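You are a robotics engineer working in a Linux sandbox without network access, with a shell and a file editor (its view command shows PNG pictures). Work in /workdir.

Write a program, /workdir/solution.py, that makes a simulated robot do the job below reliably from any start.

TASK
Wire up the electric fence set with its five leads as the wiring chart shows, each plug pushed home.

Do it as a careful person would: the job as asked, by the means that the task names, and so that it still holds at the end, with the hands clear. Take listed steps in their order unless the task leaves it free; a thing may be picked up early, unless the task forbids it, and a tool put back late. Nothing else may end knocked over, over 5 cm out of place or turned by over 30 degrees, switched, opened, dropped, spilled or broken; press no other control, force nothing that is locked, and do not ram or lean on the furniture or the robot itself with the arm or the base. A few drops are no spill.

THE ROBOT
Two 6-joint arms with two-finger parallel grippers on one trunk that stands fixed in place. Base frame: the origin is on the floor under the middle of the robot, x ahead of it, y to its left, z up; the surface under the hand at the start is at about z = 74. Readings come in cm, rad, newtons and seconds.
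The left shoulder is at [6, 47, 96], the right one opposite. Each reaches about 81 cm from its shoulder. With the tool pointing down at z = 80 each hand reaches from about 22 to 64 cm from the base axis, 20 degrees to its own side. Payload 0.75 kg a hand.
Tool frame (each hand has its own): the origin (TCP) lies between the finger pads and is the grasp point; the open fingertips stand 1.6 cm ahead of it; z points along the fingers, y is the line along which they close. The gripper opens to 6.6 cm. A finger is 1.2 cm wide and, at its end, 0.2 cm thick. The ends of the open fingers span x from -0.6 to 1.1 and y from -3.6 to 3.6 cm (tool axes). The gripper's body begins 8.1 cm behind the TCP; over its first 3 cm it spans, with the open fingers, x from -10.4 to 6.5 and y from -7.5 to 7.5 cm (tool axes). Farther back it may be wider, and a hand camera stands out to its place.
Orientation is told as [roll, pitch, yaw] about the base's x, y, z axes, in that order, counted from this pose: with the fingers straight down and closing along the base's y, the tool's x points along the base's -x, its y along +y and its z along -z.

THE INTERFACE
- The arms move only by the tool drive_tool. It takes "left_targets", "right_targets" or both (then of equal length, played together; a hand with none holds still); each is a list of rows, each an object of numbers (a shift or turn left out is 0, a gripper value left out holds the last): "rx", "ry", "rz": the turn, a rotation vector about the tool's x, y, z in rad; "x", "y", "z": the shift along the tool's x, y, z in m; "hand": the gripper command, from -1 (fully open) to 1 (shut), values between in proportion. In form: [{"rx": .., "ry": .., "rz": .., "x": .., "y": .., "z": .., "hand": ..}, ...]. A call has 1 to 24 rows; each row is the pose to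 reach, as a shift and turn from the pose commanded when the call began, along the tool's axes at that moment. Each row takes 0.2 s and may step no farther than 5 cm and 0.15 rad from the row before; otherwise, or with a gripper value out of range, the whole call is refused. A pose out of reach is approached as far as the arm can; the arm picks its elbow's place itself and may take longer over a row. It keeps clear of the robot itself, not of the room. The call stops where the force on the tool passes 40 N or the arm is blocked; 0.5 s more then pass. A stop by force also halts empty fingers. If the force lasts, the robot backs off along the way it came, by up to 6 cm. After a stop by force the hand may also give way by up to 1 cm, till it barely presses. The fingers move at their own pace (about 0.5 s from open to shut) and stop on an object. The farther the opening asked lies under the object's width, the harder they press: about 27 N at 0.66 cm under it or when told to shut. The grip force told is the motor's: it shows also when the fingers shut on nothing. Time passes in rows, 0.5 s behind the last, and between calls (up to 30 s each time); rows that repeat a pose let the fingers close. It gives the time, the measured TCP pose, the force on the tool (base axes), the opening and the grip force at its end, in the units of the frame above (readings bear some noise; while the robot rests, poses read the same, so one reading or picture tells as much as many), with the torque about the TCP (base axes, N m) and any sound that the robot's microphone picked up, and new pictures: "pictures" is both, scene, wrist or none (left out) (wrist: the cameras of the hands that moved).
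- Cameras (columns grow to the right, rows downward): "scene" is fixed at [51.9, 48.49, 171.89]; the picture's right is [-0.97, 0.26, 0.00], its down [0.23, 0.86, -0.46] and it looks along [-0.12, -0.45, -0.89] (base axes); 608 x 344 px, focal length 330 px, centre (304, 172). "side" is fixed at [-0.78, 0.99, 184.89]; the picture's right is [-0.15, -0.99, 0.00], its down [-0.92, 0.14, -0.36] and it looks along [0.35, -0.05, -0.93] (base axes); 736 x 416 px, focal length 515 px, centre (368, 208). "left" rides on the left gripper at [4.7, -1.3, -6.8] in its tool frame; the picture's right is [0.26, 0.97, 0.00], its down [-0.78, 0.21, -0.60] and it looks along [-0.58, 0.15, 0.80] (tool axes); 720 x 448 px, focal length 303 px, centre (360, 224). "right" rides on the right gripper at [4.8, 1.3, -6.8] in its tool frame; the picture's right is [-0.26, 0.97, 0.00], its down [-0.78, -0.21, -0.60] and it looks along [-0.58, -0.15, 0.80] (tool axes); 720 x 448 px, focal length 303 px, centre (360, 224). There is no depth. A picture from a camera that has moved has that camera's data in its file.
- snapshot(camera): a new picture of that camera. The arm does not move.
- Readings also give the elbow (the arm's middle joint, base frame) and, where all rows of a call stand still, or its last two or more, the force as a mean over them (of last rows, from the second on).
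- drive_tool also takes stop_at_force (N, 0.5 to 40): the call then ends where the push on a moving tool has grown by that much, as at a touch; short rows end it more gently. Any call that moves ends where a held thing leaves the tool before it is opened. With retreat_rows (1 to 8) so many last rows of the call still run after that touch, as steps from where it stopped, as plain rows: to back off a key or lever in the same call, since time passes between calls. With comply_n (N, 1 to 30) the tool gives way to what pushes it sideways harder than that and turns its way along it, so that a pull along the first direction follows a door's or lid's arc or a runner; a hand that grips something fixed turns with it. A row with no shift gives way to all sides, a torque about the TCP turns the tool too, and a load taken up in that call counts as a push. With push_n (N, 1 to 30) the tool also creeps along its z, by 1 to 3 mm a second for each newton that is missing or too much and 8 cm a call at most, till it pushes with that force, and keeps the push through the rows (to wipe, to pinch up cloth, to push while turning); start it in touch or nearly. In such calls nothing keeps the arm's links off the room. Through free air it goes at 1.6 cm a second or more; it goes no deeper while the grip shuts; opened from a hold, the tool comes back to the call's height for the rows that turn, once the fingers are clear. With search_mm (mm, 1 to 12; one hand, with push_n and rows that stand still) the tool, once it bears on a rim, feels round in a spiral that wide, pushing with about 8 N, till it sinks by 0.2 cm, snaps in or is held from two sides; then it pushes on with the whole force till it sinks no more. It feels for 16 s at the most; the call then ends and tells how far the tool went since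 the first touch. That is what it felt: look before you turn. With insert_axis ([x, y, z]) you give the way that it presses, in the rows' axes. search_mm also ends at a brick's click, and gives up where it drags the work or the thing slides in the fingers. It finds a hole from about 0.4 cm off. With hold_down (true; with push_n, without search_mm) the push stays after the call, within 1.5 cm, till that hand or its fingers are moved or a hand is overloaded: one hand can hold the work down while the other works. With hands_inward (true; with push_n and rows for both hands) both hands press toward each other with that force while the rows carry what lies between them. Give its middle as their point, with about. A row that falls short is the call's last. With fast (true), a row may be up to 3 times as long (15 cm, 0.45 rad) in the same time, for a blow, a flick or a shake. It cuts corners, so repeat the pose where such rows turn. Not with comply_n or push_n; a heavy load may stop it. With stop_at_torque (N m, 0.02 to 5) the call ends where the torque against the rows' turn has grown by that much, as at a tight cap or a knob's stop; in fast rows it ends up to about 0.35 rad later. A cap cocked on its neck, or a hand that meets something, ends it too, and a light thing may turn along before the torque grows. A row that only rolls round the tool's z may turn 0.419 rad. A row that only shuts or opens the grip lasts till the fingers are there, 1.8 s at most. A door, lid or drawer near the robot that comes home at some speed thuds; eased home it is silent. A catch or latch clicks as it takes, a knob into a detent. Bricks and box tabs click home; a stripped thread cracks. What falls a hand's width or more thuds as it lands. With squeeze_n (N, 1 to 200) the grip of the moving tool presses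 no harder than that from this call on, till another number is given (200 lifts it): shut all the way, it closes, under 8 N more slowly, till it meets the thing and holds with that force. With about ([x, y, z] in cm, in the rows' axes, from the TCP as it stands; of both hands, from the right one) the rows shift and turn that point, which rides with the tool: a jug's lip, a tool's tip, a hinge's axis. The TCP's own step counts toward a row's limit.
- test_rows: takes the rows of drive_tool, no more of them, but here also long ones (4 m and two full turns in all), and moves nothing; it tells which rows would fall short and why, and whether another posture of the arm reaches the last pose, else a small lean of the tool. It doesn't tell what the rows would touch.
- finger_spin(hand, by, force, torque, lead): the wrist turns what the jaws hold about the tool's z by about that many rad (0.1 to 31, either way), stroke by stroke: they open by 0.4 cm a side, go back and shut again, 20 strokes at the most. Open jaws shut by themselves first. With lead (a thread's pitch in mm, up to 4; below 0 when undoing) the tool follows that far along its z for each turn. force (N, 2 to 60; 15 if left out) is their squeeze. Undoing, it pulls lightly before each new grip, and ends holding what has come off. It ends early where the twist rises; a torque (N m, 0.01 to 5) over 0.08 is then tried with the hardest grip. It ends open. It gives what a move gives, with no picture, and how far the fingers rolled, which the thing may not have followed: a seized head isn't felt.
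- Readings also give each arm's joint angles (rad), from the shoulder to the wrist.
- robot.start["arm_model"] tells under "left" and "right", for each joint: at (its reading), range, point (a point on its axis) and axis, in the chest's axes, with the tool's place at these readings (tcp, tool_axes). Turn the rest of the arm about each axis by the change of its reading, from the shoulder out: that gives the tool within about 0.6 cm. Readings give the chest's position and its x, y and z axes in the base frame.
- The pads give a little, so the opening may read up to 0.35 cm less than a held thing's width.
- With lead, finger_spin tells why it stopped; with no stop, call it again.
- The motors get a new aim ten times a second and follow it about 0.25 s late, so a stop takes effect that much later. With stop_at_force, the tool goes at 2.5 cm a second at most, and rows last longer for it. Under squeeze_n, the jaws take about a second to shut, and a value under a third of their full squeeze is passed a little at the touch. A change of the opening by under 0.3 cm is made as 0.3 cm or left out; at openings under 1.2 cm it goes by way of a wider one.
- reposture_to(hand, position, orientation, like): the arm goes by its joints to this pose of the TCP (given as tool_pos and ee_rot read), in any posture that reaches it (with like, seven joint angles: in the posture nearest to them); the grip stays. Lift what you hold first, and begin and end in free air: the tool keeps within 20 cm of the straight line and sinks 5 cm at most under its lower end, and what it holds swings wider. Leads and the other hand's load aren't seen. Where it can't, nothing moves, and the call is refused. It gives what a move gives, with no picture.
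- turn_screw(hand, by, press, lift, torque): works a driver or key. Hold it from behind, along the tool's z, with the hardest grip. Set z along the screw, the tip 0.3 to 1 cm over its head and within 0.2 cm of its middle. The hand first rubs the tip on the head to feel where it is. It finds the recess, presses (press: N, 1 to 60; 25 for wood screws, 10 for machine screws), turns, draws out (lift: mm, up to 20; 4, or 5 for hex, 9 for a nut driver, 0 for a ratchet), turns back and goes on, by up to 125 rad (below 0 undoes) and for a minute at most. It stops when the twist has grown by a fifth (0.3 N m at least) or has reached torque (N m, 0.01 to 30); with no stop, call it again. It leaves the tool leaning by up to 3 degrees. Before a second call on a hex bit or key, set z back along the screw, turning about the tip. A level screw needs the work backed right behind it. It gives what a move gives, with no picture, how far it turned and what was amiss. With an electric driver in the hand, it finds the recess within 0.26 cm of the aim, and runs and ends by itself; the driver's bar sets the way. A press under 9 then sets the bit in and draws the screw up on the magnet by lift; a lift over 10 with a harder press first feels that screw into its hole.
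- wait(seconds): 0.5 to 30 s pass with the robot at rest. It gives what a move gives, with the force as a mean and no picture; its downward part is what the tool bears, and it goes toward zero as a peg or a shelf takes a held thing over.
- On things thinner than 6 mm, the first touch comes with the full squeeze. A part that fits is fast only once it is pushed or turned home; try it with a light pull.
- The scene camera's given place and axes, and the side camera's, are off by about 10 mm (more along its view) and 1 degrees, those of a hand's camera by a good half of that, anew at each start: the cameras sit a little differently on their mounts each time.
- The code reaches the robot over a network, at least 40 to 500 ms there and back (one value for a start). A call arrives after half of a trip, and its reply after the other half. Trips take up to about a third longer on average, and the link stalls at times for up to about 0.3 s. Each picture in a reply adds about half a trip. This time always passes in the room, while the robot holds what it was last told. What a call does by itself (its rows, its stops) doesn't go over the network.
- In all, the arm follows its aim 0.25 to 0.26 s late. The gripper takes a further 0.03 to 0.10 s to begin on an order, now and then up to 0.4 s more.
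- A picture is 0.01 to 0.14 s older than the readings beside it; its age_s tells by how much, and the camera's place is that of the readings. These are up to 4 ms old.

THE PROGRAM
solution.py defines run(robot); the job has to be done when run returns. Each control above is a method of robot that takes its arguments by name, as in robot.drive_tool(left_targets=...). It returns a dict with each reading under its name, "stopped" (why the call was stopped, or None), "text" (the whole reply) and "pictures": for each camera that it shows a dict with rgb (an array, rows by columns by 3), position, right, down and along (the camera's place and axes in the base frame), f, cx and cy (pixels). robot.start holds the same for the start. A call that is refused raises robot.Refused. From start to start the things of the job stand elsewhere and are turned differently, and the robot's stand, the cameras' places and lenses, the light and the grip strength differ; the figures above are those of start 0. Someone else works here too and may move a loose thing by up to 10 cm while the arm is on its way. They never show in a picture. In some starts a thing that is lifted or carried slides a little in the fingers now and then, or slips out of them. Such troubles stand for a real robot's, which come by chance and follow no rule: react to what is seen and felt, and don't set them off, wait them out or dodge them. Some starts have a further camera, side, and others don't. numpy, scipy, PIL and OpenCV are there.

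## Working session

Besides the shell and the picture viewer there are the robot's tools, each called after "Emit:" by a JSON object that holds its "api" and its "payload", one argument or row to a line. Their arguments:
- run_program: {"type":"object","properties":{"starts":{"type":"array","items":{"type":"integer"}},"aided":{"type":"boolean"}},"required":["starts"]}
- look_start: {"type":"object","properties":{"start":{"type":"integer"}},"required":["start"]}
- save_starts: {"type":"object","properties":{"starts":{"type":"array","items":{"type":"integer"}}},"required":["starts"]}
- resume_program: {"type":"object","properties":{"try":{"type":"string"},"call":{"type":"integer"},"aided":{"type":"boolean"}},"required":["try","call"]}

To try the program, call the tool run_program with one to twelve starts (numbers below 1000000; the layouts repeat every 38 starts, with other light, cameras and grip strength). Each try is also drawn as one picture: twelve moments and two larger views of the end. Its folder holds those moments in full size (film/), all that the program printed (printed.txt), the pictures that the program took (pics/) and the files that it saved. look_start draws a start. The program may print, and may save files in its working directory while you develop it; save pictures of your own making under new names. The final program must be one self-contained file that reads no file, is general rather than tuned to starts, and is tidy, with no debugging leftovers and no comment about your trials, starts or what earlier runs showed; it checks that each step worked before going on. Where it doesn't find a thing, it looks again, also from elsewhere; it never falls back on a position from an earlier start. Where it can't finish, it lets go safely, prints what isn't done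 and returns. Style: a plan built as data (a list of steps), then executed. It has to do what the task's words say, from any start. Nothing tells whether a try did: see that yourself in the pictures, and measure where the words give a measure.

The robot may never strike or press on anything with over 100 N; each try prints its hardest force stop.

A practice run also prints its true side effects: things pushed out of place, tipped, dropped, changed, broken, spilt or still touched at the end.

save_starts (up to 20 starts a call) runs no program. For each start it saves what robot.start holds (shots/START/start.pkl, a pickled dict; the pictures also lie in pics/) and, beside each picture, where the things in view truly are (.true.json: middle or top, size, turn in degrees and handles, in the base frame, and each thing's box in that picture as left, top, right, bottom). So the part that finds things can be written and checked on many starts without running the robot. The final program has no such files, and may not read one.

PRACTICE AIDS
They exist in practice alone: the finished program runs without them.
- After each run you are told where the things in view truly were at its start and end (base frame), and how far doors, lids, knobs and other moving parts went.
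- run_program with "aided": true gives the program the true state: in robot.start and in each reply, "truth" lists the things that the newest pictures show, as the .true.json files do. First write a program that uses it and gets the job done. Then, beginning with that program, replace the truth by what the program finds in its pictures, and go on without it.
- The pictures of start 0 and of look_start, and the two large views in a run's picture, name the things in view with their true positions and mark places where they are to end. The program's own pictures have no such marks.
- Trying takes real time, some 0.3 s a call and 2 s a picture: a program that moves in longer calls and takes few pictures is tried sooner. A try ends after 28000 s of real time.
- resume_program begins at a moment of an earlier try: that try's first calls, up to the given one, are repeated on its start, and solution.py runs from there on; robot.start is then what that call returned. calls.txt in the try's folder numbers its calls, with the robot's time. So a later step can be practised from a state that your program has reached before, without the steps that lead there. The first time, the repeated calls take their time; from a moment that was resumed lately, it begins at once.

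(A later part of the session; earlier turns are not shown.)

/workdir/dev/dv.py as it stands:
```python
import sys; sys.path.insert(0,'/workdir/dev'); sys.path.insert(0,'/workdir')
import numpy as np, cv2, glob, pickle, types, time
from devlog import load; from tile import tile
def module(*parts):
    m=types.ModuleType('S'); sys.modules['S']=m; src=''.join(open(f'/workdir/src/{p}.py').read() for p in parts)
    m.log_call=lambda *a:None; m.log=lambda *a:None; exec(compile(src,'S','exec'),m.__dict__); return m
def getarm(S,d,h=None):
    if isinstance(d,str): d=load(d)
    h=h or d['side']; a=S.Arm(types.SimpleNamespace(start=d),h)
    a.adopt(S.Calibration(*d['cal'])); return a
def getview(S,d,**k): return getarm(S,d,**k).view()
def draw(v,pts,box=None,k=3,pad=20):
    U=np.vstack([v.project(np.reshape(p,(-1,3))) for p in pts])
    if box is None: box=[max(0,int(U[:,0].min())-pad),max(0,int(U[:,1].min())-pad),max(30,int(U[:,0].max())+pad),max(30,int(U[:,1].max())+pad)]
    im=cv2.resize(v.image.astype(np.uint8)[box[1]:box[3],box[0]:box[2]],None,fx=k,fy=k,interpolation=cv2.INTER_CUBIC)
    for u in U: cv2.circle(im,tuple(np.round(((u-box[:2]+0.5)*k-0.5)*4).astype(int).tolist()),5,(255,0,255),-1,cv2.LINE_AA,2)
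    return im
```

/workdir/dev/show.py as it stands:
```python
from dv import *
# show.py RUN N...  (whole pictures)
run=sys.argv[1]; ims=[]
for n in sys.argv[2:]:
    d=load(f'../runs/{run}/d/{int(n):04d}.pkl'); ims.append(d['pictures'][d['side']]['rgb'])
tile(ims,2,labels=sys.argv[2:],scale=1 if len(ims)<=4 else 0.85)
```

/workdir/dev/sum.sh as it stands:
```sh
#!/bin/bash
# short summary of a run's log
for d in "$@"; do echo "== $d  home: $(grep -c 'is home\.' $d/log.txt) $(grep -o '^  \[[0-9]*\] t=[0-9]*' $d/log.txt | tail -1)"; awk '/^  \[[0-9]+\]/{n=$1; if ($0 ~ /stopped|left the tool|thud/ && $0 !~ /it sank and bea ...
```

Emit:
{"api": "run_program", "payload": {
  "starts": [42,44,50,14,22,25,31,33,37,28],
  "aided": true
}}

```text
start 42: the program ran to its end; ended at 1317 s after 745 calls; force stops 0; side effects: none; picture: runs/049_start42/film.png
truly, at the start (base frame, cm): yellow lead middle [40.5, 18.0, 74.3]; yellow jack plug middle [41.6, 35.7, 74.7], turned 176.0 degrees; yellow jack plug middle [39.4, 0.4, 74.7], turned 176.0 degrees; blue lead middle [35.9, 13.6, 74.3]; blue jack plug middle [36.4, 31.2, 74.7], turned 178.0 degrees; blue jack plug middle [35.4, -4.1, 74.7], turned 178.0 degrees; black lead middle [30.3, -21.5, 74.3]; black jack plug middle [28.1, -7.5, 74.7], turned -178.0 degrees; black jack plug middle [35.4, -34.6, 74.7], turned -154.0 degrees; red lead middle [32.7, -37.7, 74.3]; red jack plug middle [32.9, -20.0, 74.7], turned 180.0 degrees; red jack plug middle [32.6, -55.4, 74.7], turned 179.0 degrees; green lead middle [40.0, -33.7, 74.3]; green jack plug middle [39.1, -16.0, 74.7], turned -177.0 degrees; green jack plug middle [41.0, -51.4, 74.7], turned -177.0 degrees
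truly, at the end (base frame, cm): yellow lead middle [50.5, 17.4, 88.1]; yellow jack plug middle [50.0, 27.5, 80.5], turned -22.0 degrees; yellow jack plug middle [50.0, 6.2, 80.5], turned 98.0 degrees; blue lead middle [50.2, 10.5, 89.2]; blue jack plug middle [50.0, 17.0, 80.5], turned -20.0 degrees; blue jack plug middle [50.0, 1.0, 80.5], turned 92.0 degrees; black lead middle [52.3, -7.4, 86.6]; black jack plug middle [50.0, -4.2, 80.5], turned -82.0 degrees; black jack plug middle [50.0, -13.3, 80.5], turned 114.0 degrees; red lead middle [50.5, -31.0, 83.8]; red jack plug middle [50.0, -20.0, 80.5], turned -79.0 degrees; red jack plug middle [50.0, -36.5, 80.5], turned -33.0 degrees; green lead middle [46.9, -32.9, 86.7]; green jack plug middle [50.0, -25.7, 80.5], turned -11.0 degrees; green jack plug middle [50.0, -42.5, 80.5], turned 76.0 degrees

start 44: the program ran to its end; ended at 1670 s after 1023 calls; force stops 1, the hardest at 40 N; side effects: none; picture: runs/049_start44/film.png
truly, at the start (base frame, cm): yellow lead middle [41.4, 7.6, 74.3]; yellow jack plug middle [42.8, 25.2, 74.7], turned 175.0 degrees; yellow jack plug middle [40.1, -10.1, 74.7], turned 175.0 degrees; blue lead middle [35.2, 8.4, 74.3]; blue jack plug middle [34.8, 26.1, 74.7], turned -179.0 degrees; blue jack plug middle [35.7, -9.3, 74.7], turned -179.0 degrees; black lead middle [28.9, -26.8, 74.3]; black jack plug middle [30.5, -12.7, 74.7], turned 174.0 degrees; black jack plug middle [27.4, -40.9, 74.7], turned 174.0 degrees; red lead middle [34.7, -45.7, 74.4]; red jack plug middle [34.8, -27.9, 74.7], turned 178.0 degrees; red jack plug middle [34.9, -63.4, 74.7], turned -180.0 degrees; green lead middle [36.1, -42.2, 74.3]; green jack plug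 middle [41.0, -25.6, 74.7], turned 172.0 degrees; green jack plug middle [29.4, -58.4, 74.7], turned 161.0 degrees
truly, at the end (base frame, cm): yellow lead middle [50.6, 7.3, 88.0]; yellow jack plug middle [50.0, 17.5, 80.5], turned -29.0 degrees; yellow jack plug middle [50.0, -3.8, 80.5], turned 83.0 degrees; blue lead middle [50.4, -2.0, 89.8]; blue jack plug middle [50.0, 7.0, 80.5], turned -94.0 degrees; blue jack plug middle [50.0, -9.0, 80.5], turned 37.0 degrees; black lead middle [52.2, -18.3, 88.1]; black jack plug middle [50.0, -14.2, 80.5], turned -77.0 degrees; black jack plug middle [50.0, -23.3, 80.5], turned 103.0 degrees; red lead middle [53.1, -40.0, 85.0]; red jack plug middle [50.0, -30.0, 80.5], turned -73.0 degrees; red jack plug middle [50.0, -46.5, 80.5], turned -4.0 degrees; green lead middle [51.4, -42.5, 88.8]; green jack plug middle [50.0, -35.7, 80.5], turned -52.0 degrees; green jack plug middle [50.0, -52.5, 80.5], turned 98.0 degrees

start 50: the program ran to its end; ended at 1032 s after 630 calls; force stops 0; side effects: none; picture: runs/049_start50/film.png
truly, at the start (base frame, cm): yellow lead middle [39.1, 17.1, 74.3]; yellow jack plug middle [38.2, 34.7, 74.7], turned -177.0 degrees; yellow jack plug middle [40.1, -0.6, 74.7], turned -177.0 degrees; blue lead middle [32.2, 13.1, 74.3]; blue jack plug middle [32.1, 30.8, 74.7], turned -180.0 degrees; blue jack plug middle [32.2, -4.6, 74.7], turned -180.0 degrees; black lead middle [24.6, -12.0, 74.3]; black jack plug middle [27.2, 2.0, 74.7], turned 170.0 degrees; black jack plug middle [22.1, -25.9, 74.7], turned 170.0 degrees; red lead middle [37.1, -39.3, 74.7]; red jack plug middle [36.9, -21.5, 74.7], turned -175.0 degrees; red jack plug middle [39.7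, -56.8, 74.7], turned -175.0 degrees; green lead middle [38.5, -28.7, 74.3]; green jack plug middle [40.6, -11.1, 74.7], turned 173.0 degrees; green jack plug middle [36.4, -46.3, 74.7], turned 173.0 degrees
truly, at the end (base frame, cm): yellow lead middle [50.4, 17.4, 88.2]; yellow jack plug middle [50.0, 27.5, 80.5], turned -22.0 degrees; yellow jack plug middle [50.0, 6.2, 80.5], turned 98.0 degrees; blue lead middle [50.1, 10.5, 89.1]; blue jack plug middle [50.0, 17.0, 80.5], turned -36.0 degrees; blue jack plug middle [50.0, 1.0, 80.5], turned 81.0 degrees; black lead middle [51.5, -8.4, 88.5]; black jack plug middle [50.0, -4.2, 80.5], turned -80.0 degrees; black jack plug middle [50.0, -13.3, 80.5], turned 115.0 degrees; red lead middle [49.9, -29.0, 89.6]; red jack plug middle [50.0, -20.0, 80.5], turned -96.0 degrees; red jack plug middle [50.0, -36.5, 80.5], turned 29.0 degrees; green lead middle [49.8, -33.0, 89.1]; green jack plug middle [50.0, -25.7, 80.5], turned -9.0 degrees; green jack plug middle [50.0, -42.5, 80.5], turned 80.0 degrees

start 14: the program ran to its end; ended at 1340 s after 760 calls; force stops 0; side effects: none; picture: runs/049_start14/film.png
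truly, at the start (base frame, cm): yellow lead middle [38.4, 13.2, 74.3]; yellow jack plug middle [38.3, 31.0, 74.7], turned -180.0 degrees; yellow jack plug middle [38.5, -4.4, 74.7], turned -180.0 degrees; blue lead middle [23.4, 14.0, 74.3]; blue jack plug middle [23.8, 31.6, 74.7], turned 179.0 degrees; blue jack plug middle [22.9, -3.7, 74.7], turned 179.0 degrees; black lead middle [25.2, -3.0, 74.3]; black jack plug middle [25.2, 11.2, 74.7], turned -180.0 degrees; black jack plug middle [25.3, -17.2, 74.7], turned -180.0 degrees; red lead middle [34.1, -24.1, 74.3]; red jack plug middle [33.8, -6.3, 74.7], turned -177.0 degrees; red jack plug middle [35.6, -41.7, 74.7], turned -177.0 degrees; green lead middle [35.0, -33.4, 74.3]; green jack plug middle [35.2, -15.7, 74.7], turned 179.0 degrees; green jack plug middle [34.7, -51.1, 74.7], turned 179.0 degrees
truly, at the end (base frame, cm): yellow lead middle [50.9, 16.6, 88.6]; yellow jack plug middle [50.0, 27.5, 80.5], turned -89.0 degrees; yellow jack plug middle [50.0, 6.2, 80.5], turned 27.0 degrees; blue lead middle [50.4, 6.9, 84.5]; blue jack plug middle [50.0, 17.0, 80.5], turned -90.0 degrees; blue jack plug middle [50.0, 1.0, 80.5], turned 24.0 degrees; black lead middle [50.2, -8.5, 88.8]; black jack plug middle [50.0, -4.2, 80.5], turned 153.0 degrees; black jack plug middle [50.0, -13.3, 80.5], turned -128.0 degrees; red lead middle [51.4, -27.3, 89.2]; red jack plug middle [50.0, -20.0, 80.5], turned 3.0 degrees; red jack plug middle [50.0, -36.5, 80.5], turned 77.0 degrees; green lead middle [51.6, -33.5, 87.6]; green jack plug middle [50.0, -25.7, 80.5], turned -82.0 degrees; green jack plug middle [50.0, -42.5, 80.5], turned 49.0 degrees

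start 22: the program ran to its end; ended at 1167 s after 692 calls; force stops 0; side effects: none; picture: runs/049_start22/film.png
truly, at the start (base frame, cm): yellow lead middle [38.7, 14.4, 74.3]; yellow jack plug middle [38.7, 32.1, 74.7], turned 180.0 degrees; yellow jack plug middle [38.7, -3.3, 74.7], turned 180.0 degrees; blue lead middle [31.4, 17.1, 74.3]; blue jack plug middle [27.7, 34.4, 74.7], turned -168.0 degrees; blue jack plug middle [35.1, -0.3, 74.7], turned -168.0 degrees; black lead middle [25.5, -7.3, 74.3]; black jack plug middle [27.1, 6.8, 74.7], turned 173.0 degrees; black jack plug middle [23.9, -21.4, 74.7], turned 173.0 degrees; red lead middle [41.2, -37.6, 74.4]; red jack plug middle [34.7, -21.4, 74.7], turned -151.0 degrees; red jack plug middle [43.5, -55.2, 74.7], turned -180.0 degrees; green lead middle [38.9, -33.7, 74.3]; green jack plug middle [39.8, -16.3, 74.7], turned -178.0 degrees; green jack plug middle [37.1, -51.1, 74.7], turned 176.0 degrees
truly, at the end (base frame, cm): yellow lead middle [51.1, 16.6, 88.5]; yellow jack plug middle [50.0, 27.5, 80.5], turned -90.0 degrees; yellow jack plug middle [50.0, 6.2, 80.5], turned 28.0 degrees; blue lead middle [49.2, 10.1, 89.1]; blue jack plug middle [50.0, 17.0, 80.5], turned -4.0 degrees; blue jack plug middle [50.0, 1.0, 80.5], turned 83.0 degrees; black lead middle [51.5, -8.7, 88.5]; black jack plug middle [50.0, -13.3, 80.5], turned 61.0 degrees; red lead middle [53.0, -28.9, 88.9]; red jack plug middle [50.0, -20.0, 80.5], turned -84.0 degrees; red jack plug middle [50.0, -36.5, 80.5], turned 73.0 degrees; green lead middle [52.4, -34.5, 89.0]; green jack plug middle [50.0, -25.7, 80.5], turned -99.0 degrees; green jack plug middle [50.0, -42.5, 80.5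], turned 74.0 degrees

start 25: the program ran to its end; ended at 1125 s after 739 calls; force stops 0; side effects: none; picture: runs/049_start25/film.png
truly, at the start (base frame, cm): yellow lead middle [38.3, 19.3, 74.3]; yellow jack plug middle [39.2, 37.0, 74.7], turned 177.0 degrees; yellow jack plug middle [37.4, 1.6, 74.7], turned 177.0 degrees; blue lead middle [28.8, 14.6, 74.3]; blue jack plug middle [25.7, 31.9, 74.7], turned -173.0 degrees; blue jack plug middle [30.0, -3.2, 74.7], turned -173.0 degrees; black lead middle [28.1, -7.0, 74.3]; black jack plug middle [28.6, 7.3, 74.7], turned 179.0 degrees; black jack plug middle [28.1, -21.1, 74.7], turned 179.0 degrees; red lead middle [37.2, -41.1, 74.3]; red jack plug middle [33.8, -23.7, 74.7], turned -169.0 degrees; red jack plug middle [40.6, -58.4, 74.7], turned -169.0 degrees; green lead middle [30.9, -26.7, 74.3]; green jack plug middle [34.9, -9.4, 74.7], turned 168.0 degrees; green jack plug middle [27.9, -44.1, 74.7], turned 168.0 degrees
truly, at the end (base frame, cm): yellow lead middle [50.0, 17.2, 88.3]; yellow jack plug middle [50.0, 27.5, 80.5], turned -24.0 degrees; yellow jack plug middle [50.0, 6.2, 80.5], turned 94.0 degrees; blue lead middle [49.6, 10.3, 89.3]; blue jack plug middle [50.0, 17.0, 80.5], turned -39.0 degrees; blue jack plug middle [50.0, 1.0, 80.5], turned 81.0 degrees; black lead middle [51.7, -8.4, 88.3]; black jack plug middle [50.0, -4.2, 80.5], turned -83.0 degrees; black jack plug middle [50.0, -13.3, 80.5], turned 127.0 degrees; red lead middle [51.9, -29.4, 88.9]; red jack plug middle [50.0, -20.0, 80.5], turned -85.0 degrees; red jack plug middle [50.0, -36.5, 80.5], turned 58.0 degrees; green lead middle [50.3, -35.7, 84.4]; green jack plug middle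 [50.0, -25.7, 80.5], turned -81.0 degrees; green jack plug middle [50.0, -42.5, 80.5], turned 24.0 degrees

start 31: the program ran to its end; ended at 1366 s after 808 calls; force stops 0; side effects: none; picture: runs/049_start31/film.png
truly, at the start (base frame, cm): yellow lead middle [45.4, 20.8, 74.3]; yellow jack plug middle [42.4, 38.0, 74.7], turned -167.0 degrees; yellow jack plug middle [45.7, 3.1, 74.7], turned 178.0 degrees; blue lead middle [43.7, 23.5, 74.4]; blue jack plug middle [47.4, 40.4, 74.7], turned 176.0 degrees; blue jack plug middle [38.0, 6.9, 74.7], turned 164.0 degrees; black lead middle [30.7, -3.7, 74.3]; black jack plug middle [32.3, 10.4, 74.7], turned 173.0 degrees; black jack plug middle [29.1, -17.8, 74.7], turned 173.0 degrees; red lead middle [33.3, -25.5, 74.3]; red jack plug middle [35.8, -7.9, 74.7], turned 172.0 degrees; red jack plug middle [30.8, -43.0, 74.7], turned 172.0 degrees; green lead middle [44.7, -24.9, 74.3]; green jack plug middle [45.2, -7.2, 74.7], turned 178.0 degrees; green jack plug middle [44.2, -42.6, 74.7], turned 178.0 degrees; wiring chart middle [73.6, -18.0, 87.4], turned -87.0 degrees
truly, at the end (base frame, cm): yellow lead middle [55.6, 22.5, 88.0]; yellow jack plug middle [55.0, 32.5, 80.5], turned -54.0 degrees; yellow jack plug middle [55.0, 11.2, 80.5], turned 96.0 degrees; blue lead middle [54.3, 32.0, 82.6]; blue jack plug middle [57.3, 44.9, 74.7], turned -31.0 degrees; blue jack plug middle [55.0, 22.0, 80.5], turned 28.0 degrees; black lead middle [56.8, -3.6, 88.4]; black jack plug middle [55.0, 0.8, 80.5], turned -80.0 degrees; black jack plug middle [55.0, -8.3, 80.5], turned 91.0 degrees; red lead middle [56.1, -23.7, 89.8]; red jack plug middle [55.0, -15.0, 80.5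], turned -78.0 degrees; red jack plug middle [55.0, -31.5, 80.6], turned 47.0 degrees; green lead middle [56.4, -29.6, 89.6]; green jack plug middle [55.0, -20.7, 80.5], turned -93.0 degrees; green jack plug middle [55.0, -37.5, 80.5], turned 63.0 degrees

start 33: the program ran to its end; ended at 1176 s after 736 calls; force stops 0; side effects: none; picture: runs/049_start33/film.png
truly, at the start (base frame, cm): yellow lead middle [45.4, 16.8, 74.3]; yellow jack plug middle [46.6, 34.5, 74.7], turned 176.0 degrees; yellow jack plug middle [44.2, -0.9, 74.7], turned 176.0 degrees; blue lead middle [27.4, 5.3, 74.3]; blue jack plug middle [27.4, 22.9, 74.7], turned 180.0 degrees; blue jack plug middle [27.3, -12.4, 74.7], turned 180.0 degrees; black lead middle [32.4, 0.3, 74.3]; black jack plug middle [33.3, 14.5, 74.7], turned 176.0 degrees; black jack plug middle [31.4, -13.9, 74.7], turned 176.0 degrees; red lead middle [35.7, -27.0, 74.4]; red jack plug middle [39.0, -9.5, 74.7], turned 164.0 degrees; red jack plug middle [33.7, -44.7, 74.7], turned 172.0 degrees; green lead middle [39.3, -26.2, 74.3]; green jack plug middle [35.2, -9.1, 74.7], turned -172.0 degrees; green jack plug middle [42.9, -43.6, 74.7], turned -173.0 degrees
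truly, at the end (base frame, cm): yellow lead middle [56.0, 16.6, 88.5]; yellow jack plug middle [55.0, 27.5, 80.5], turned -90.0 degrees; yellow jack plug middle [55.0, 6.2, 80.5], turned 28.0 degrees; blue lead middle [54.8, 10.7, 88.8]; blue jack plug middle [55.0, 17.0, 80.5], turned -57.0 degrees; blue jack plug middle [55.0, 1.0, 80.5], turned 81.0 degrees; black lead middle [50.3, -10.2, 79.6]; black jack plug middle [43.9, -6.4, 75.3], turned -177.0 degrees; black jack plug middle [55.0, -13.3, 80.5], turned 78.0 degrees; red lead middle [56.8, -28.6, 89.6]; red jack plug middle [55.0, -20.0, 80.5], turned -93.0 degrees; red jack plug middle [55.0, -36.5, 80.5], turned 55.0 degrees; green lead middle [55.2, -32.8, 89.2]; green jack plug middle [55.0, -25.7, 80.5], turned -52.0 degrees; green jack plug middle [55.0, -42.5, 80.5], turned 83.0 degrees

start 37: the program ran to its end; ended at 1093 s after 677 calls; force stops 0; side effects: none; picture: runs/049_start37/film.png
truly, at the start (base frame, cm): yellow lead middle [40.8, 13.1, 74.3]; yellow jack plug middle [41.2, 30.8, 74.7], turned 179.0 degrees; yellow jack plug middle [40.4, -4.6, 74.7], turned 179.0 degrees; blue lead middle [30.4, 14.6, 74.3]; blue jack plug middle [28.6, 32.2, 74.7], turned -174.0 degrees; blue jack plug middle [32.1, -3.0, 74.7], turned -175.0 degrees; black lead middle [25.2, -2.8, 74.3]; black jack plug middle [23.2, 11.3, 74.7], turned -172.0 degrees; black jack plug middle [27.1, -16.8, 74.7], turned -172.0 degrees; red lead middle [41.9, -40.6, 74.3]; red jack plug middle [41.8, -22.9, 74.7], turned -180.0 degrees; red jack plug middle [42.1, -58.2, 74.7], turned -180.0 degrees; green lead middle [38.4, -29.2, 74.3]; green jack plug middle [35.1, -11.9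, 74.7], turned -169.0 degrees; green jack plug middle [41.7, -46.6, 74.7], turned -169.0 degrees
truly, at the end (base frame, cm): yellow lead middle [50.2, 17.4, 88.2]; yellow jack plug middle [50.0, 27.5, 80.5], turned -22.0 degrees; yellow jack plug middle [50.0, 6.2, 80.5], turned 99.0 degrees; blue lead middle [49.9, 10.4, 89.1]; blue jack plug middle [50.0, 17.0, 80.5], turned -25.0 degrees; blue jack plug middle [50.0, 1.0, 80.5], turned 79.0 degrees; black lead middle [48.4, -7.5, 87.0]; black jack plug middle [50.0, -4.2, 80.5], turned -21.0 degrees; black jack plug middle [50.0, -13.3, 80.5], turned 73.0 degrees; red lead middle [53.7, -27.7, 87.5]; red jack plug middle [50.0, -20.0, 80.5], turned -145.0 degrees; red jack plug middle [50.0, -36.5, 80.5], turned 92.0 degrees; green lead middle [48.7, -32.8, 83.4]; green jack plug middle [50.0, -42.5, 80.5], turned -77.0 degrees; green jack plug middle [50.0, -25.7, 80.5], turned 26.0 degrees

start 28: the program ran to its end; ended at 1453 s after 706 calls; force stops 0; side effects: none; picture: runs/049_start28/film.png
truly, at the start (base frame, cm): yellow lead middle [39.3, 20.8, 74.3]; yellow jack plug middle [40.3, 38.5, 74.7], turned 177.0 degrees; yellow jack plug middle [38.3, 3.1, 74.7], turned 177.0 degrees; blue lead middle [34.5, 25.3, 74.3]; blue jack plug middle [36.0, 42.9, 74.7], turned 175.0 degrees; blue jack plug middle [32.8, 7.6, 74.7], turned 175.0 degrees; black lead middle [29.0, 2.1, 74.3]; black jack plug middle [28.7, 16.3, 74.7], turned -178.0 degrees; black jack plug middle [29.3, -12.1, 74.7], turned -178.0 degrees; red lead middle [28.3, -21.1, 74.3]; red jack plug middle [31.3, -3.6, 74.7], turned 173.0 degrees; red jack plug middle [25.1, -38.5, 74.7], turned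 170.0 degrees; green lead middle [36.8, -28.6, 74.3]; green jack plug middle [37.6, -11.0, 74.7], turned 177.0 degrees; green jack plug middle [36.0, -46.3, 74.7], turned 177.0 degrees; wiring chart middle [74.6, -5.6, 87.4], turned -77.0 degrees
truly, at the end (base frame, cm): yellow lead middle [49.8, 22.3, 88.0]; yellow jack plug middle [50.0, 32.5, 80.5], turned 12.0 degrees; yellow jack plug middle [50.0, 11.2, 80.5], turned 91.0 degrees; blue lead middle [50.8, 15.2, 89.1]; blue jack plug middle [50.0, 22.0, 80.5], turned -23.0 degrees; blue jack plug middle [50.0, 6.0, 80.5], turned 84.0 degrees; black lead middle [48.4, -3.4, 88.3]; black jack plug middle [50.0, 0.8, 80.5], turned -99.0 degrees; black jack plug middle [50.0, -8.3, 80.5], turned 45.0 degrees; red lead middle [49.7, -21.9, 89.2]; red jack plug middle [50.0, -15.0, 80.5], turned -33.0 degrees; red jack plug middle [50.0, -31.5, 80.5], turned 89.0 degrees; green lead middle [50.7, -27.7, 89.0]; green jack plug middle [50.0, -20.7, 80.5], turned -18.0 degrees; green jack plug middle [50.0, -37.5, 80.5], turned 84.0 degrees
```

```bash
cd /workdir && dev/sum.sh runs/049_*
```

```text
== runs/049_start14  home: 10   [760] t=1340
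[354]  green lead's second end: the green plug does not sit well in the fingers.
[407]  green lead's second end: the green plug does not sit well in the fingers.
[517]  blue lead's first end: the blue plug does not sit well in the fingers.
== runs/049_start22  home: 10   [692] t=1167
[510]  blue lead's second end: the blue plug does not sit well in the fingers.
== runs/049_start25  home: 10   [739] t=1125
[128]  yellow lead's second end: the yellow plug does not sit well in the fingers.
[265]  red lead's second end: the fingers did not close on the red plug alone.
[322]  red lead's second end: the plug has shifted in the fingers.
== runs/049_start28  home: 10   [706] t=1452
[130]  yellow lead's second end: the plug has shifted in the fingers.
== runs/049_start31  home: 9   [808] t=1365
[145]  yellow lead's second end: the plug has shifted in the fingers.
[322]  green lead's second end: the green plug does not sit well in the fingers.
[481]  blue lead's second end: no loose blue plug is in sight.
[492]  blue lead's second end: no loose blue plug is in sight.
[503]  blue lead's second end: no loose blue plug is in sight.
[635] red TESTE CERCA gap 0.11 0.61 1
[752]  blue lead's second end: no loose blue plug is in sight.
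[763]  blue lead's second end: no loose blue plug is in sight.
[774]  blue lead's second end: no loose blue plug is in sight.
[785]  blue lead's second end: no loose blue plug is in sight.
[796]  blue lead's second end: no loose blue plug is in sight.
[807]  blue lead's second end: no loose blue plug is in sight.
[807] NOT DONE: plug in the blue lead's second end
== runs/049_start33  home: 9   [736] t=1176
[494]  black lead's second end: the plug has shifted in the fingers.
[500]  black lead's second end: the black plug does not show from close by.
[505]  black lead's second end: the black plug does not show from close by.
[697]  black lead's second end: the black plug does not sit well in the fingers.
[704]  black lead's second end: two views of the black plug disagree.
[711]  black lead's second end: two views of the black plug disagree.
[719]  black lead's second end: the black plug lies out of the gripper's way.
[727]  black lead's second end: two views of the black plug disagree.
[735]  black lead's second end: the black plug lies out of the gripper's way.
[735] NOT DONE: plug in the black lead's second end
== runs/049_start37  home: 10   [677] t=1093
[115]  red lead's second end: the red plug does not sit well in the fingers.
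[614]  black lead's second end: the black plug does not show from close by.
== runs/049_start42  home: 10   [745] t=1317
[626]  red lead's second end: the red plug does not sit well in the fingers.
[683]  red lead's second end: the plug has shifted in the fingers.
== runs/049_start44  home: 10   [1023] t=1670
[375]  red lead's second end: the red plug does not sit well in the fingers.
[433]  red lead's second end: the plug has shifted in the fingers.
[487]  red lead's second end: the red plug does not sit well in the fingers.
[587]  green lead's second end: the green plug does not sit well in the fingers.
[641]  green lead's second end: the green plug does not sit well in the fingers.
[653] stopped in row 1 (right hand): the force on the tool passed its limit at 40 N (the readings are from after the
[687]  green lead's second end: the green plug does not sit well in the fingers.
[845]  red lead's second end: the plug has shifted in the fingers.
[951]  green lead's second end: the green plug does not sit well in the fingers.
== runs/049_start50  home: 10   [630] t=1032
[232]  red lead's second end: the red plug does not sit well in the fingers.
```

```bash
cd /workdir/dev && cat lev.py | head -40; python lev.py '049_*' | cut -c1-220
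```

```text
import glob,re,sys
for run in sorted(glob.glob(f'../runs/{sys.argv[1]}')):
    st=0;n=0
    for l in open(run+'/log.txt'):
        m=re.match(r'  \[(\d+)\]',l)
        if m: n=int(m[1])
        if l.startswith('plug in'): col=l.split()[2][:3]+l.split('[')[0].split()[-1][0]; st=0
        if l.startswith('   held'):
            h='b%s d%s a%s'%re.search(r'back (\S+) depth (\S+) angle (\S+)',l).groups()
            if st==2: print(run[12:],n,col,before,'->',h,sunk); st=0
            before=h
        if l.startswith('spot'): st=1; spot=l
        if l.startswith('   sunk') and st==1: st=2; sunk=l[l.index('up'):].strip()
start14 97 yell b1.30 d1.26 a80.6 -> b1.46 d0.99 a60.5 up 0.45 Fz 10.6
start14 319 grer b1.29 d0.97 a85.5 -> b1.35 d0.87 a65.1 up 0.37 Fz 14.2
start14 335 grer b2.48 d1.17 a50.8 -> b2.53 d0.93 a50.2 up 0.37 Fz 10.5
start14 375 grer b1.30 d1.21 a74.3 -> b1.45 d0.92 a61.0 up 0.40 Fz 11.9
start14 387 grer b1.48 d0.95 a66.3 -> b1.48 d0.90 a64.3 up 0.40 Fz 15.3
start14 429 grer b1.35 d1.07 a83.4 -> b1.47 d0.88 a63.0 up 0.37 Fz 11.0
start14 493 blul b1.35 d1.42 a88.7 -> b1.67 d1.15 a63.6 up 0.49 Fz 12.3
start14 508 blul b2.73 d1.27 a54.8 -> b2.60 d1.23 a53.7 up 0.48 Fz 11.0
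start14 593 blul b1.20 d1.18 a70.1 -> b1.32 d0.99 a58.6 up 0.47 Fz 9.6
start22 84 redr b1.26 d1.62 a61.8 -> b1.62 d1.20 a51.3 up 0.55 Fz 14.4
start22 263 grer b1.10 d1.46 a59.9 -> b1.13 d1.41 a50.1 up 0.52 Fz 10.3
start22 323 grer b1.36 d1.54 a61.2 -> b1.48 d1.40 a52.2 up 0.75 Fz 9.6
start22 470 blul b1.41 d1.10 a84.2 -> b1.50 d1.00 a65.2 up 0.40 Fz 10.1
start22 489 blul b2.25 d1.21 a55.7 -> b2.26 d1.21 a55.7 up 0.40 Fz 12.7
start22 531 blul b1.42 d1.18 a77.4 -> b1.49 d1.06 a62.2 up 0.40 Fz 11.4
start22 599 blar b1.39 d1.46 a62.0 -> b1.49 d1.27 a51.1 up 0.16 Fz 10.9
start25 91 yell b1.77 d1.06 a89.6 -> b1.84 d0.98 a70.9 up 0.31 Fz 9.8
start25 107 yell b2.23 d1.53 a56.5 -> b2.23 d1.55 a55.6 up 0.29 Fz 14.0
start25 150 yell b1.42 d1.05 a79.5 -> b1.49 d0.96 a64.3 up 0.29 Fz 10.8
start25 287 redr b1.58 d1.18 a109.8 -> b1.74 d0.96 a67.9 up 0.40 Fz 13.1
start25 302 redr b2.42 d1.22 a54.3 -> b2.30 d1.66 a60.3 up 0.42 Fz 9.8
start25 343 redr b1.55 d1.03 a83.2 -> b1.60 d0.96 a70.1 up 0.45 Fz 11.2
start25 467 grer b1.32 d1.10 a76.7 -> b1.44 d0.95 a61.6 up 0.43 Fz 15.1
start25 585 blul b1.17 d1.24 a85.7 -> b1.30 d1.08 a58.9 up 0.30 Fz 10.2
start28 89 yell b1.57 d1.01 a89.6 -> b1.65 d0.88 a65.0 up 0.33 Fz 12.9
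start28 107 yell b2.26 d1.64 a53.6 -> b2.25 d1.71 a53.7 up 0.36 Fz 12.6
start28 153 yell b1.35 d1.19 a69.7 -> b1.56 d0.91 a63.9 up 0.32 Fz 14.6
start28 276 grer b1.26 d1.29 a83.9 -> b1.36 d1.05 a57.1 up 0.36 Fz 10.9
start28 401 blul b1.26 d1.34 a83.9 -> b1.40 d1.13 a52.5 up 0.34 Fz 11.4
start28 524 blar b1.24 d1.10 a83.9 -> b1.36 d0.90 a66.4 up 0.27 Fz 11.9
start28 591 redr b1.17 d1.48 a54.3 -> b1.19 d1.52 a52.3 up 0.42 Fz 10.9
start28 662 redr b1.32 d1.38 a85.8 -> b1.48 d1.09 a56.4 up 0.33 Fz 12.0
start31 43 yell b1.42 d1.18 a63.0 -> b1.54 d0.98 a54.7 up 0.39 Fz 10.1
start31 109 yell b1.42 d1.21 a90.9 -> b1.50 d1.08 a68.3 up 0.66 Fz 10.1
start31 125 yell b2.03 d1.56 a51.3 -> b2.05 d1.73 a53.2 up 0.51 Fz 10.4
start31 166 yell b1.47 d1.02 a77.5 -> b1.50 d0.96 a65.0 up 0.39 Fz 10.9
start31 287 grer b1.52 d1.14 a85.5 -> b1.63 d0.96 a66.5 up 0.39 Fz 14.2
start31 303 grer b2.27 d1.60 a58.7 -> b2.42 d1.18 a51.4 up 0.38 Fz 12.3
start31 343 grer b1.37 d1.00 a87.1 -> b1.47 d0.85 a68.3 up 0.36 Fz 12.6
start31 424 blul b1.36 d1.22 a83.4 -> b1.55 d0.94 a62.8 up 0.39 Fz 10.0
start31 579 redr b1.07 d1.04 a85.8 -> b1.17 d0.87 a61.9 up 0.40 Fz 9.6
start33 96 yell b1.32 d1.22 a81.5 -> b1.48 d0.95 a61.9 up 0.39 Fz 13.6
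start33 217 redr b1.73 d1.40 a68.2 -> b1.84 d1.17 a56.5 up 0.48 Fz 11.3
start33 330 grer b1.43 d0.94 a77.9 -> b1.48 d0.83 a66.3 up 0.30 Fz 15.8
start33 468 blal b1.47 d1.30 a98.2 -> b1.72 d0.99 a61.3 up 0.38 Fz 10.0
start33 580 blul b1.31 d1.08 a82.7 -> b1.37 d0.98 a63.0 up 0.42 Fz 12.3
start33 654 blar b1.55 d0.63 a114.5 -> b1.61 d0.65 a62.3 up 0.35 Fz 11.7
start33 675 blar b1.35 d0.75 a67.5 -> b1.36 d0.71 a66.9 up 0.34 Fz 11.1
start37 86 redr b1.31 d1.61 a63.5 -> b1.34 d1.53 a56.0 up 0.80 Fz 9.8
start37 99 redr b1.29 d1.67 a52.8 -> b1.29 d1.68 a52.5 up 0.81 Fz 10.0
start37 260 yell b1.60 d1.06 a86.6 -> b1.66 d0.99 a67.1 up 0.46 Fz 13.1
start37 379 grer b1.60 d1.02 a81.7 -> b1.62 d1.02 a71.9 up 0.46 Fz 11.0
start37 507 blul b1.47 d1.13 a82.3 -> b1.54 d1.03 a64.5 up 0.48 Fz 9.8
start37 639 blal b1.28 d1.14 a91.8 -> b1.36 d1.03 a62.6 up 0.39 Fz 12.4
start42 90 yell b1.36 d1.18 a84.7 -> b1.44 d1.00 a60.4 up 0.41 Fz 12.5
start42 213 grer b1.31 d1.20 a83.2 -> b1.40 d1.03 a59.6 up 0.35 Fz 13.9
start42 336 blul b1.36 d1.29 a80.0 -> b1.51 d1.06 a59.6 up 0.42 Fz 10.7
start42 402 blar b1.20 d1.55 a52.9 -> b1.25 d1.54 a51.3 up 0.48 Fz 10.1
start42 470 blar b1.38 d1.14 a82.9 -> b1.49 d1.02 a62.5 up 0.38 Fz 10.5
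start42 592 redr b1.50 d1.21 a83.3 -> b1.64 d1.04 a67.0 up 0.39 Fz 13.3
start42 608 redr b2.36 d1.32 a50.5 -> b2.43 d1.15 a50.4 up 0.36 Fz 14.9
start42 646 redr b1.40 d1.07 a82.8 -> b1.53 d0.88 a66.3 up 0.37 Fz 10.3
start42 662 redr b2.22 d1.29 a50.7 -> b2.16 d1.51 a51.9 up 0.40 Fz 14.9
start42 704 redr b1.36 d1.26 a63.8 -> b1.45 d1.08 a56.8 up 0.36 Fz 9.7
start44 107 yell b1.20 d1.67 a77.1 -> b1.58 d1.37 a53.8 up 0.34 Fz 9.6
start44 234 blur b0.95 d1.09 a84.1 -> b1.07 d0.94 a61.6 up 0.20 Fz 9.8
start44 343 redr b1.40 d1.67 a61.6 -> b1.47 d1.56 a51.1 up 0.73 Fz 11.8
start44 357 redr b2.19 d1.44 a52.4 -> b2.13 d1.66 a53.5 up 0.48 Fz 13.3
start44 398 redr b1.37 d1.07 a82.5 -> b1.49 d0.92 a67.2 up 0.49 Fz 10.4
start44 412 redr b2.40 d1.16 a49.8 -> b2.27 d1.62 a52.2 up 0.49 Fz 9.7
start44 454 redr b1.52 d1.15 a90.7 -> b1.66 d0.99 a67.8 up 0.47 Fz 12.2
start44 470 redr b2.27 d1.50 a55.3 -> b2.23 d1.71 a52.0 up 0.48 Fz 10.1
start44 562 grer b1.39 d1.08 a92.3 -> b1.46 d0.96 a65.3 up 0.47 Fz 11.0
start44 577 grer b0.09 d1.55 a47.8 -> b1.98 d1.03 a55.5 up 0.49 Fz 12.2
start44 608 grer b1.34 d1.04 a84.3 -> b1.39 d0.93 a64.5 up 0.50 Fz 10.3
start44 623 grer b2.10 d1.15 a49.9 -> b2.06 d1.32 a51.3 up 0.48 Fz 12.1
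start44 664 grer b1.41 d1.09 a83.4 -> b1.51 d0.99 a63.9 up 0.47 Fz 18.7
start44 678 grer b2.50 d1.14 a51.1 -> b2.26 d1.94 a57.3 up 0.50 Fz 12.0
start44 807 redr b1.42 d1.32 a85.0 -> b1.63 d1.05 a61.6 up 0.49 Fz 10.1
start44 823 redr b2.44 d1.70 a57.7 -> b2.47 d1.58 a60.2 up 0.43 Fz 15.5
start44 919 grer b1.46 d1.04 a84.2 -> b1.52 d0.97 a64.9 up 0.48 Fz 13.6
start44 933 grer b0.14 d1.94 a62.3 -> b0.44 d1.49 a60.7 up 0.48 Fz 10.3
start44 973 grer b1.43 d1.06 a81.8 -> b1.50 d0.95 a65.3 up 0.48 Fz 15.8
start50 89 yell b1.55 d1.13 a85.0 -> b1.62 d1.00 a61.1 up 0.46 Fz 10.3
start50 207 redr b1.72 d0.87 a109.1 -> b1.61 d1.02 a67.0 up 0.50 Fz 13.7
start50 222 redr b3.05 d1.24 a56.4 -> b2.52 d0.64 a46.1 up 0.54 Fz 11.9
start50 364 grer b1.38 d1.30 a85.3 -> b1.51 d1.10 a56.7 up 0.47 Fz 9.6
start50 473 blul b1.23 d1.14 a83.9 -> b1.33 d0.97 a59.7 up 0.45 Fz 12.9
start50 540 blar b1.21 d1.48 a60.9 -> b1.27 d1.44 a51.4 up 0.65 Fz 10.2
```

```bash
cd /workdir && cat dev/lg.sh; dev/lg.sh 049_start28 84 130 150
```

```text
#!/bin/bash
# lg.sh RUN from to
awk -v a=$2 -v b=$3 '/^  \[[0-9]+\]/{n=substr($1,2,length($1)-2)+0} n>=a && n<=b' /workdir/runs/$1/log.txt | grep -v "candidate\|^     wide" | sed 's/ q=\[[^]]*\]//; s/stops so far.*//; s/np.float64//g; s/array//g' | cut -c1-${4:-200}
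  [84] t=195 l n=2 p=[39.59 29.76 75.72] e=[ 0.41 -0.37  0.87] F=[ 1 -1  5] w=1.36   
  [85] t=196 l n=1 p=[39.6  29.72 75.43] e=[0.06 0.18 0.5 ] F=[-2  4  5] w=1.33   
  [86] t=197 l n=1 p=[39.65 29.63 75.37] e=[0.12 0.1  0.73] F=[-2  4  7] w=1.33   
  [87] t=199 l n=1 p=[39.66 29.61 75.35] e=[0.09 0.13 0.76] F=[-5  6 13] w=1.33   
   sunk, miss [ 0.27  0.07 -0.2 ] up 0.33 Fz 12.9
  [88] t=200 l n=1 p=[39.65 29.62 75.35] e=[-0.01  0.   -0.  ] F=[0 0 7] w=1.33   
  [89] t=201 l n=1 p=[39.64 29.62 75.35] e=[-0.02  0.   -0.  ] F=[2 0 5] w=1.33 PIC  
   held [ 1.74 -0.03  1.58] back 1.65 depth 0.88 angle 65.0 skew -0.8 tip [ 4.45 -0.07  2.84] 0.79
  [90] t=203 l n=3 p=[39.56 29.6  75.36] e=[-0.1  -0.02  0.01] F=[-2  4  5] w=1.95   
  [91] t=204 l n=1 p=[39.59 29.59 75.35] e=[-0.02 -0.05  0.77] F=[-7  5 15] w=1.99   
   sunk, miss [ 0.5   0.03 -0.61] up 0.79 Fz 15.3
  [92] t=206 l n=1 p=[39.59 29.59 75.35] e=[ 0. -0. -0.] F=[-1  1 11] w=1.99   
  [93] t=207 l n=2 p=[39.61 29.55 75.37] e=[-0.35  0.08 -0.58] F=[ 0  0 -1] w=1.91   
  [94] t=209 l n=4 p=[39.62 29.52 75.39] e=[ 0.01 -0.03  0.02] F=[0 1 0] w=1.25   
  [95] t=211 l n=4 p=[39.64 29.47 78.92] e=[ 0.09 -0.12 -0.52] F=[ 4 -5 -4] w=1.25   
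  [96] t=212 l n=1 p=[39.62 29.51 78.95] e=[-0.   -0.12 -0.53] F=[ 4 -2 -4] w=1.25 PIC  
   held [2.07 0.03 2.98] back 2.26 depth 1.64 angle 53.6 skew -1.6 tip [ 4.48 -0.06  4.76] 0.76
spot [40.72 26.51 74.69] [0.5  0.87 0.  ] cost 2.6
  [97] t=215 l n=4 p=[38.14 22.33 78.28] e=[-0.    0.01  0.44] F=[-4  6  2] w=1.25   
  [98] t=216 l n=2 p=[38.17 22.24 78.26] e=[ 0.2  -0.08  0.56] F=[-3  5  2] w=1.29   
  [99] t=218 l n=5 p=[39.57 24.36 76.46] e=[ 0.31 -0.71  0.87] F=[ 0 -1  2] w=1.29   
  [100] t=220 l n=2 p=[39.62 24.46 75.66] e=[-0.04 -0.13  0.66] F=[-4  5  3] w=1.29   
  [101] t=221 l n=1 p=[39.68 24.48 75.52] e=[ 0.03 -0.12  0.69] F=[-4  4  2] w=1.29   
  [102] t=222 l n=1 p=[39.71 24.44 75.39] e=[ 0.54 -0.44  0.91] F=[ 1 -1  2] w=1.29   
  [103] t=224 l n=1 p=[39.71 24.44 75.38] e=[ 0.52 -0.41  1.03] F=[1 0 6] w=1.29   
  [104] t=225 l n=1 p=[39.72 24.44 75.38] e=[ 0.53 -0.42  1.04] F=[-1  0  9] w=1.29   
  [105] t=226 l n=1 p=[39.72 24.43 75.38] e=[ 0.52 -0.42  1.04] F=[ 0 -2 13] w=1.33   
   sunk, miss [ 0.24  0.17 -0.27] up 0.36 Fz 12.6
  [106] t=227 l n=1 p=[39.71 24.42 75.37] e=[-0.01 -0.01 -0.01] F=[-2  0  8] w=1.33   
  [107] t=229 l n=1 p=[39.71 24.42 75.37] e=[-0.01 -0.01 -0.01] F=[-2  0  7] w=1.33 PIC  
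   held [2.06 0.07 3.04] back 2.25 depth 1.71 angle 53.7 skew -1.1 tip [4.47 0.01 4.81] 0.72
  [108] t=231 l n=3 p=[39.76 24.4  75.36] e=[ 0.04 -0.03 -0.02] F=[ 0 -2  5] w=1.91   
  [109] t=232 l n=1 p=[39.8  24.38 75.36] e=[-0.   -0.05  0.82] F=[-7  4 18] w=2.03   
   sunk, miss [ 0.51  0.06 -0.62] up 0.80 Fz 17.5
  [110] t=234 l n=1 p=[39.8  24.38 75.36] e=[-0. -0.  0.] F=[-3  1 13] w=1.99   
  [111] t=235 l n=2 p=[40.   24.31 75.42] e=[-0.33  0.15 -0.89] F=[ 0 -1  0] w=1.91   
  [112] t=237 l n=4 p=[40.01 24.31 75.44] e=[0.01 0.   0.02] F=[-1 -1  0] w=1.25   
  [113] t=239 l n=4 p=[40.06 24.33 78.91] e=[ 0.12 -0.04 -0.63] F=[ 4 -5 -4] w=1.25   
  [114] t=240 l n=1 p=[40.04 24.35 78.93] e=[ 0.05 -0.03 -0.58] F=[ 3 -4 -4] w=1.25 PIC  
   held [1.47 0.   2.67] back 1.88 depth 1.24 angle 40.5 skew -0.6 tip [ 3.42 -0.03  4.95] 0.38
  [115] t=246 l n=23 p=[44.65 32.34 88.98] e=[ 0.11 -0.15 -0.23] F=[ 6 -4 -2] w=1.25   
  [116] t=248 l n=4 p=[45.46 29.3  87.08] e=[-0.07  0.22  0.2 ] F=[-3  2  1] w=1.25   
  [117] t=249 l n=1 p=[45.53 29.27 87.14] e=[0.   0.09 0.58] F=[-3  3  1] w=1.25 PIC  
   held [ 2.35 -0.09  3.01] back 2.85 depth 1.09 angle 47.5 skew -1.2 tip [ 4.56 -0.15  5.03] 0.60
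  [118] t=251 l n=1 p=[45.56 29.25 87.16] e=[ 0.03 -0.02  0.02] F=[ 1 -1 -1] w=1.25   
  [119] t=253 l n=4 p=[45.55 29.2  90.81] e=[-0.27  0.08 -0.88] F=[ 0  1 -4] w=1.25   
spot [40.72 29.2  74.69] [0.5  0.87 0.  ] cost 3.5
  [120] t=259 l n=23 p=[38.3  25.11 78.35] e=[0.14 0.09 0.48] F=[-4  5  2] w=1.25   
  [121] t=260 l n=2 p=[38.29 25.06 78.33] e=[ 0.14 -0.03  0.54] F=[-2  4  2] w=1.33   
  [122] t=262 l n=5 p=[39.54 27.17 76.34] e=[ 0.31 -0.58  0.73] F=[ 1 -1  1] w=1.33   
  [123] t=264 l n=2 p=[39.62 27.2  75.68] e=[-0.03 -0.08  0.65] F=[-3  3  3] w=1.33   
  [124] t=265 l n=1 p=[39.63 27.21 75.47] e=[-0.04 -0.06  0.59] F=[-4  4  3] w=1.33   
  [125] t=266 l n=1 p=[39.65 27.18 75.4 ] e=[0.16 0.02 0.76] F=[-4  4  7] w=1.33   
  [126] t=267 l n=1 p=[39.7  27.15 75.39] e=[0.19 0.02 0.82] F=[-2  4  7] w=1.33   
  [127] t=269 l n=1 p=[39.78 27.11 75.36] e=[ 0.62 -0.44  0.97] F=[ 1  0 10] w=1.33   
   sunk, miss [ 0.24  0.24 -0.24] up 0.34 Fz 10.5
  [128] t=270 l n=1 p=[39.77 27.11 75.35] e=[-0.01  0.   -0.01] F=[1 0 8] w=1.33   
  [129] t=272 l n=3 p=[39.81 26.98 75.37] e=[ 0.03 -0.12  0.01] F=[ 4 -2  4] w=2.77   
  [130] t=274 l n=4 p=[38.52 25.45 79.31] e=[-0.52  0.58 -1.22] F=[-1  1 -3] w=2.81   
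Could not plug in the yellow lead's second end: the plug has shifted in the fingers.
```

```bash
cd /workdir/dev && python show.py 049_start28 89 96 107 114; cat tr.py; python tr.py 049_start28 yellow 80 118
```

```text
from dv import *
# tr.py RUN colour from to : truth over time
run,col,a,b=sys.argv[1],sys.argv[2],int(sys.argv[3]),int(sys.argv[4]); last=None
for f in sorted(glob.glob(f'../runs/{run}/d/*.pkl')):
    n=int(f[-8:-4])
    if a<=n<=b:
        d=pickle.load(open(f,'rb')); T=[(t['centre'],t.get('yaw'),t.get('tilt')) for t in d.get('truth',[]) if t['name']==col+' jack plug']
        if T and T!=last: print(n,*T); last=T
80 ([40.4, 35.9, 78.3], -120.0, 82) ([50.0, 11.2, 80.5], 91.0, 0)
89 ([40.0, 31.4, 75.2], 124.0, 104) ([50.0, 11.2, 80.5], 91.0, 0)
96 ([40.5, 32.2, 78.4], 148.0, 91) ([50.0, 11.2, 80.5], 91.0, 0)
107 ([40.6, 27.1, 74.7], 150.0, 91) ([50.0, 11.2, 80.5], 91.0, 0)
114 ([41.1, 27.4, 78.3], -25.0, 92) ([50.0, 11.2, 80.5], 91.0, 0)
117 ([45.0, 29.2, 83.6], 61.0, 12) ([50.0, 11.2, 80.5], 91.0, 0)
```

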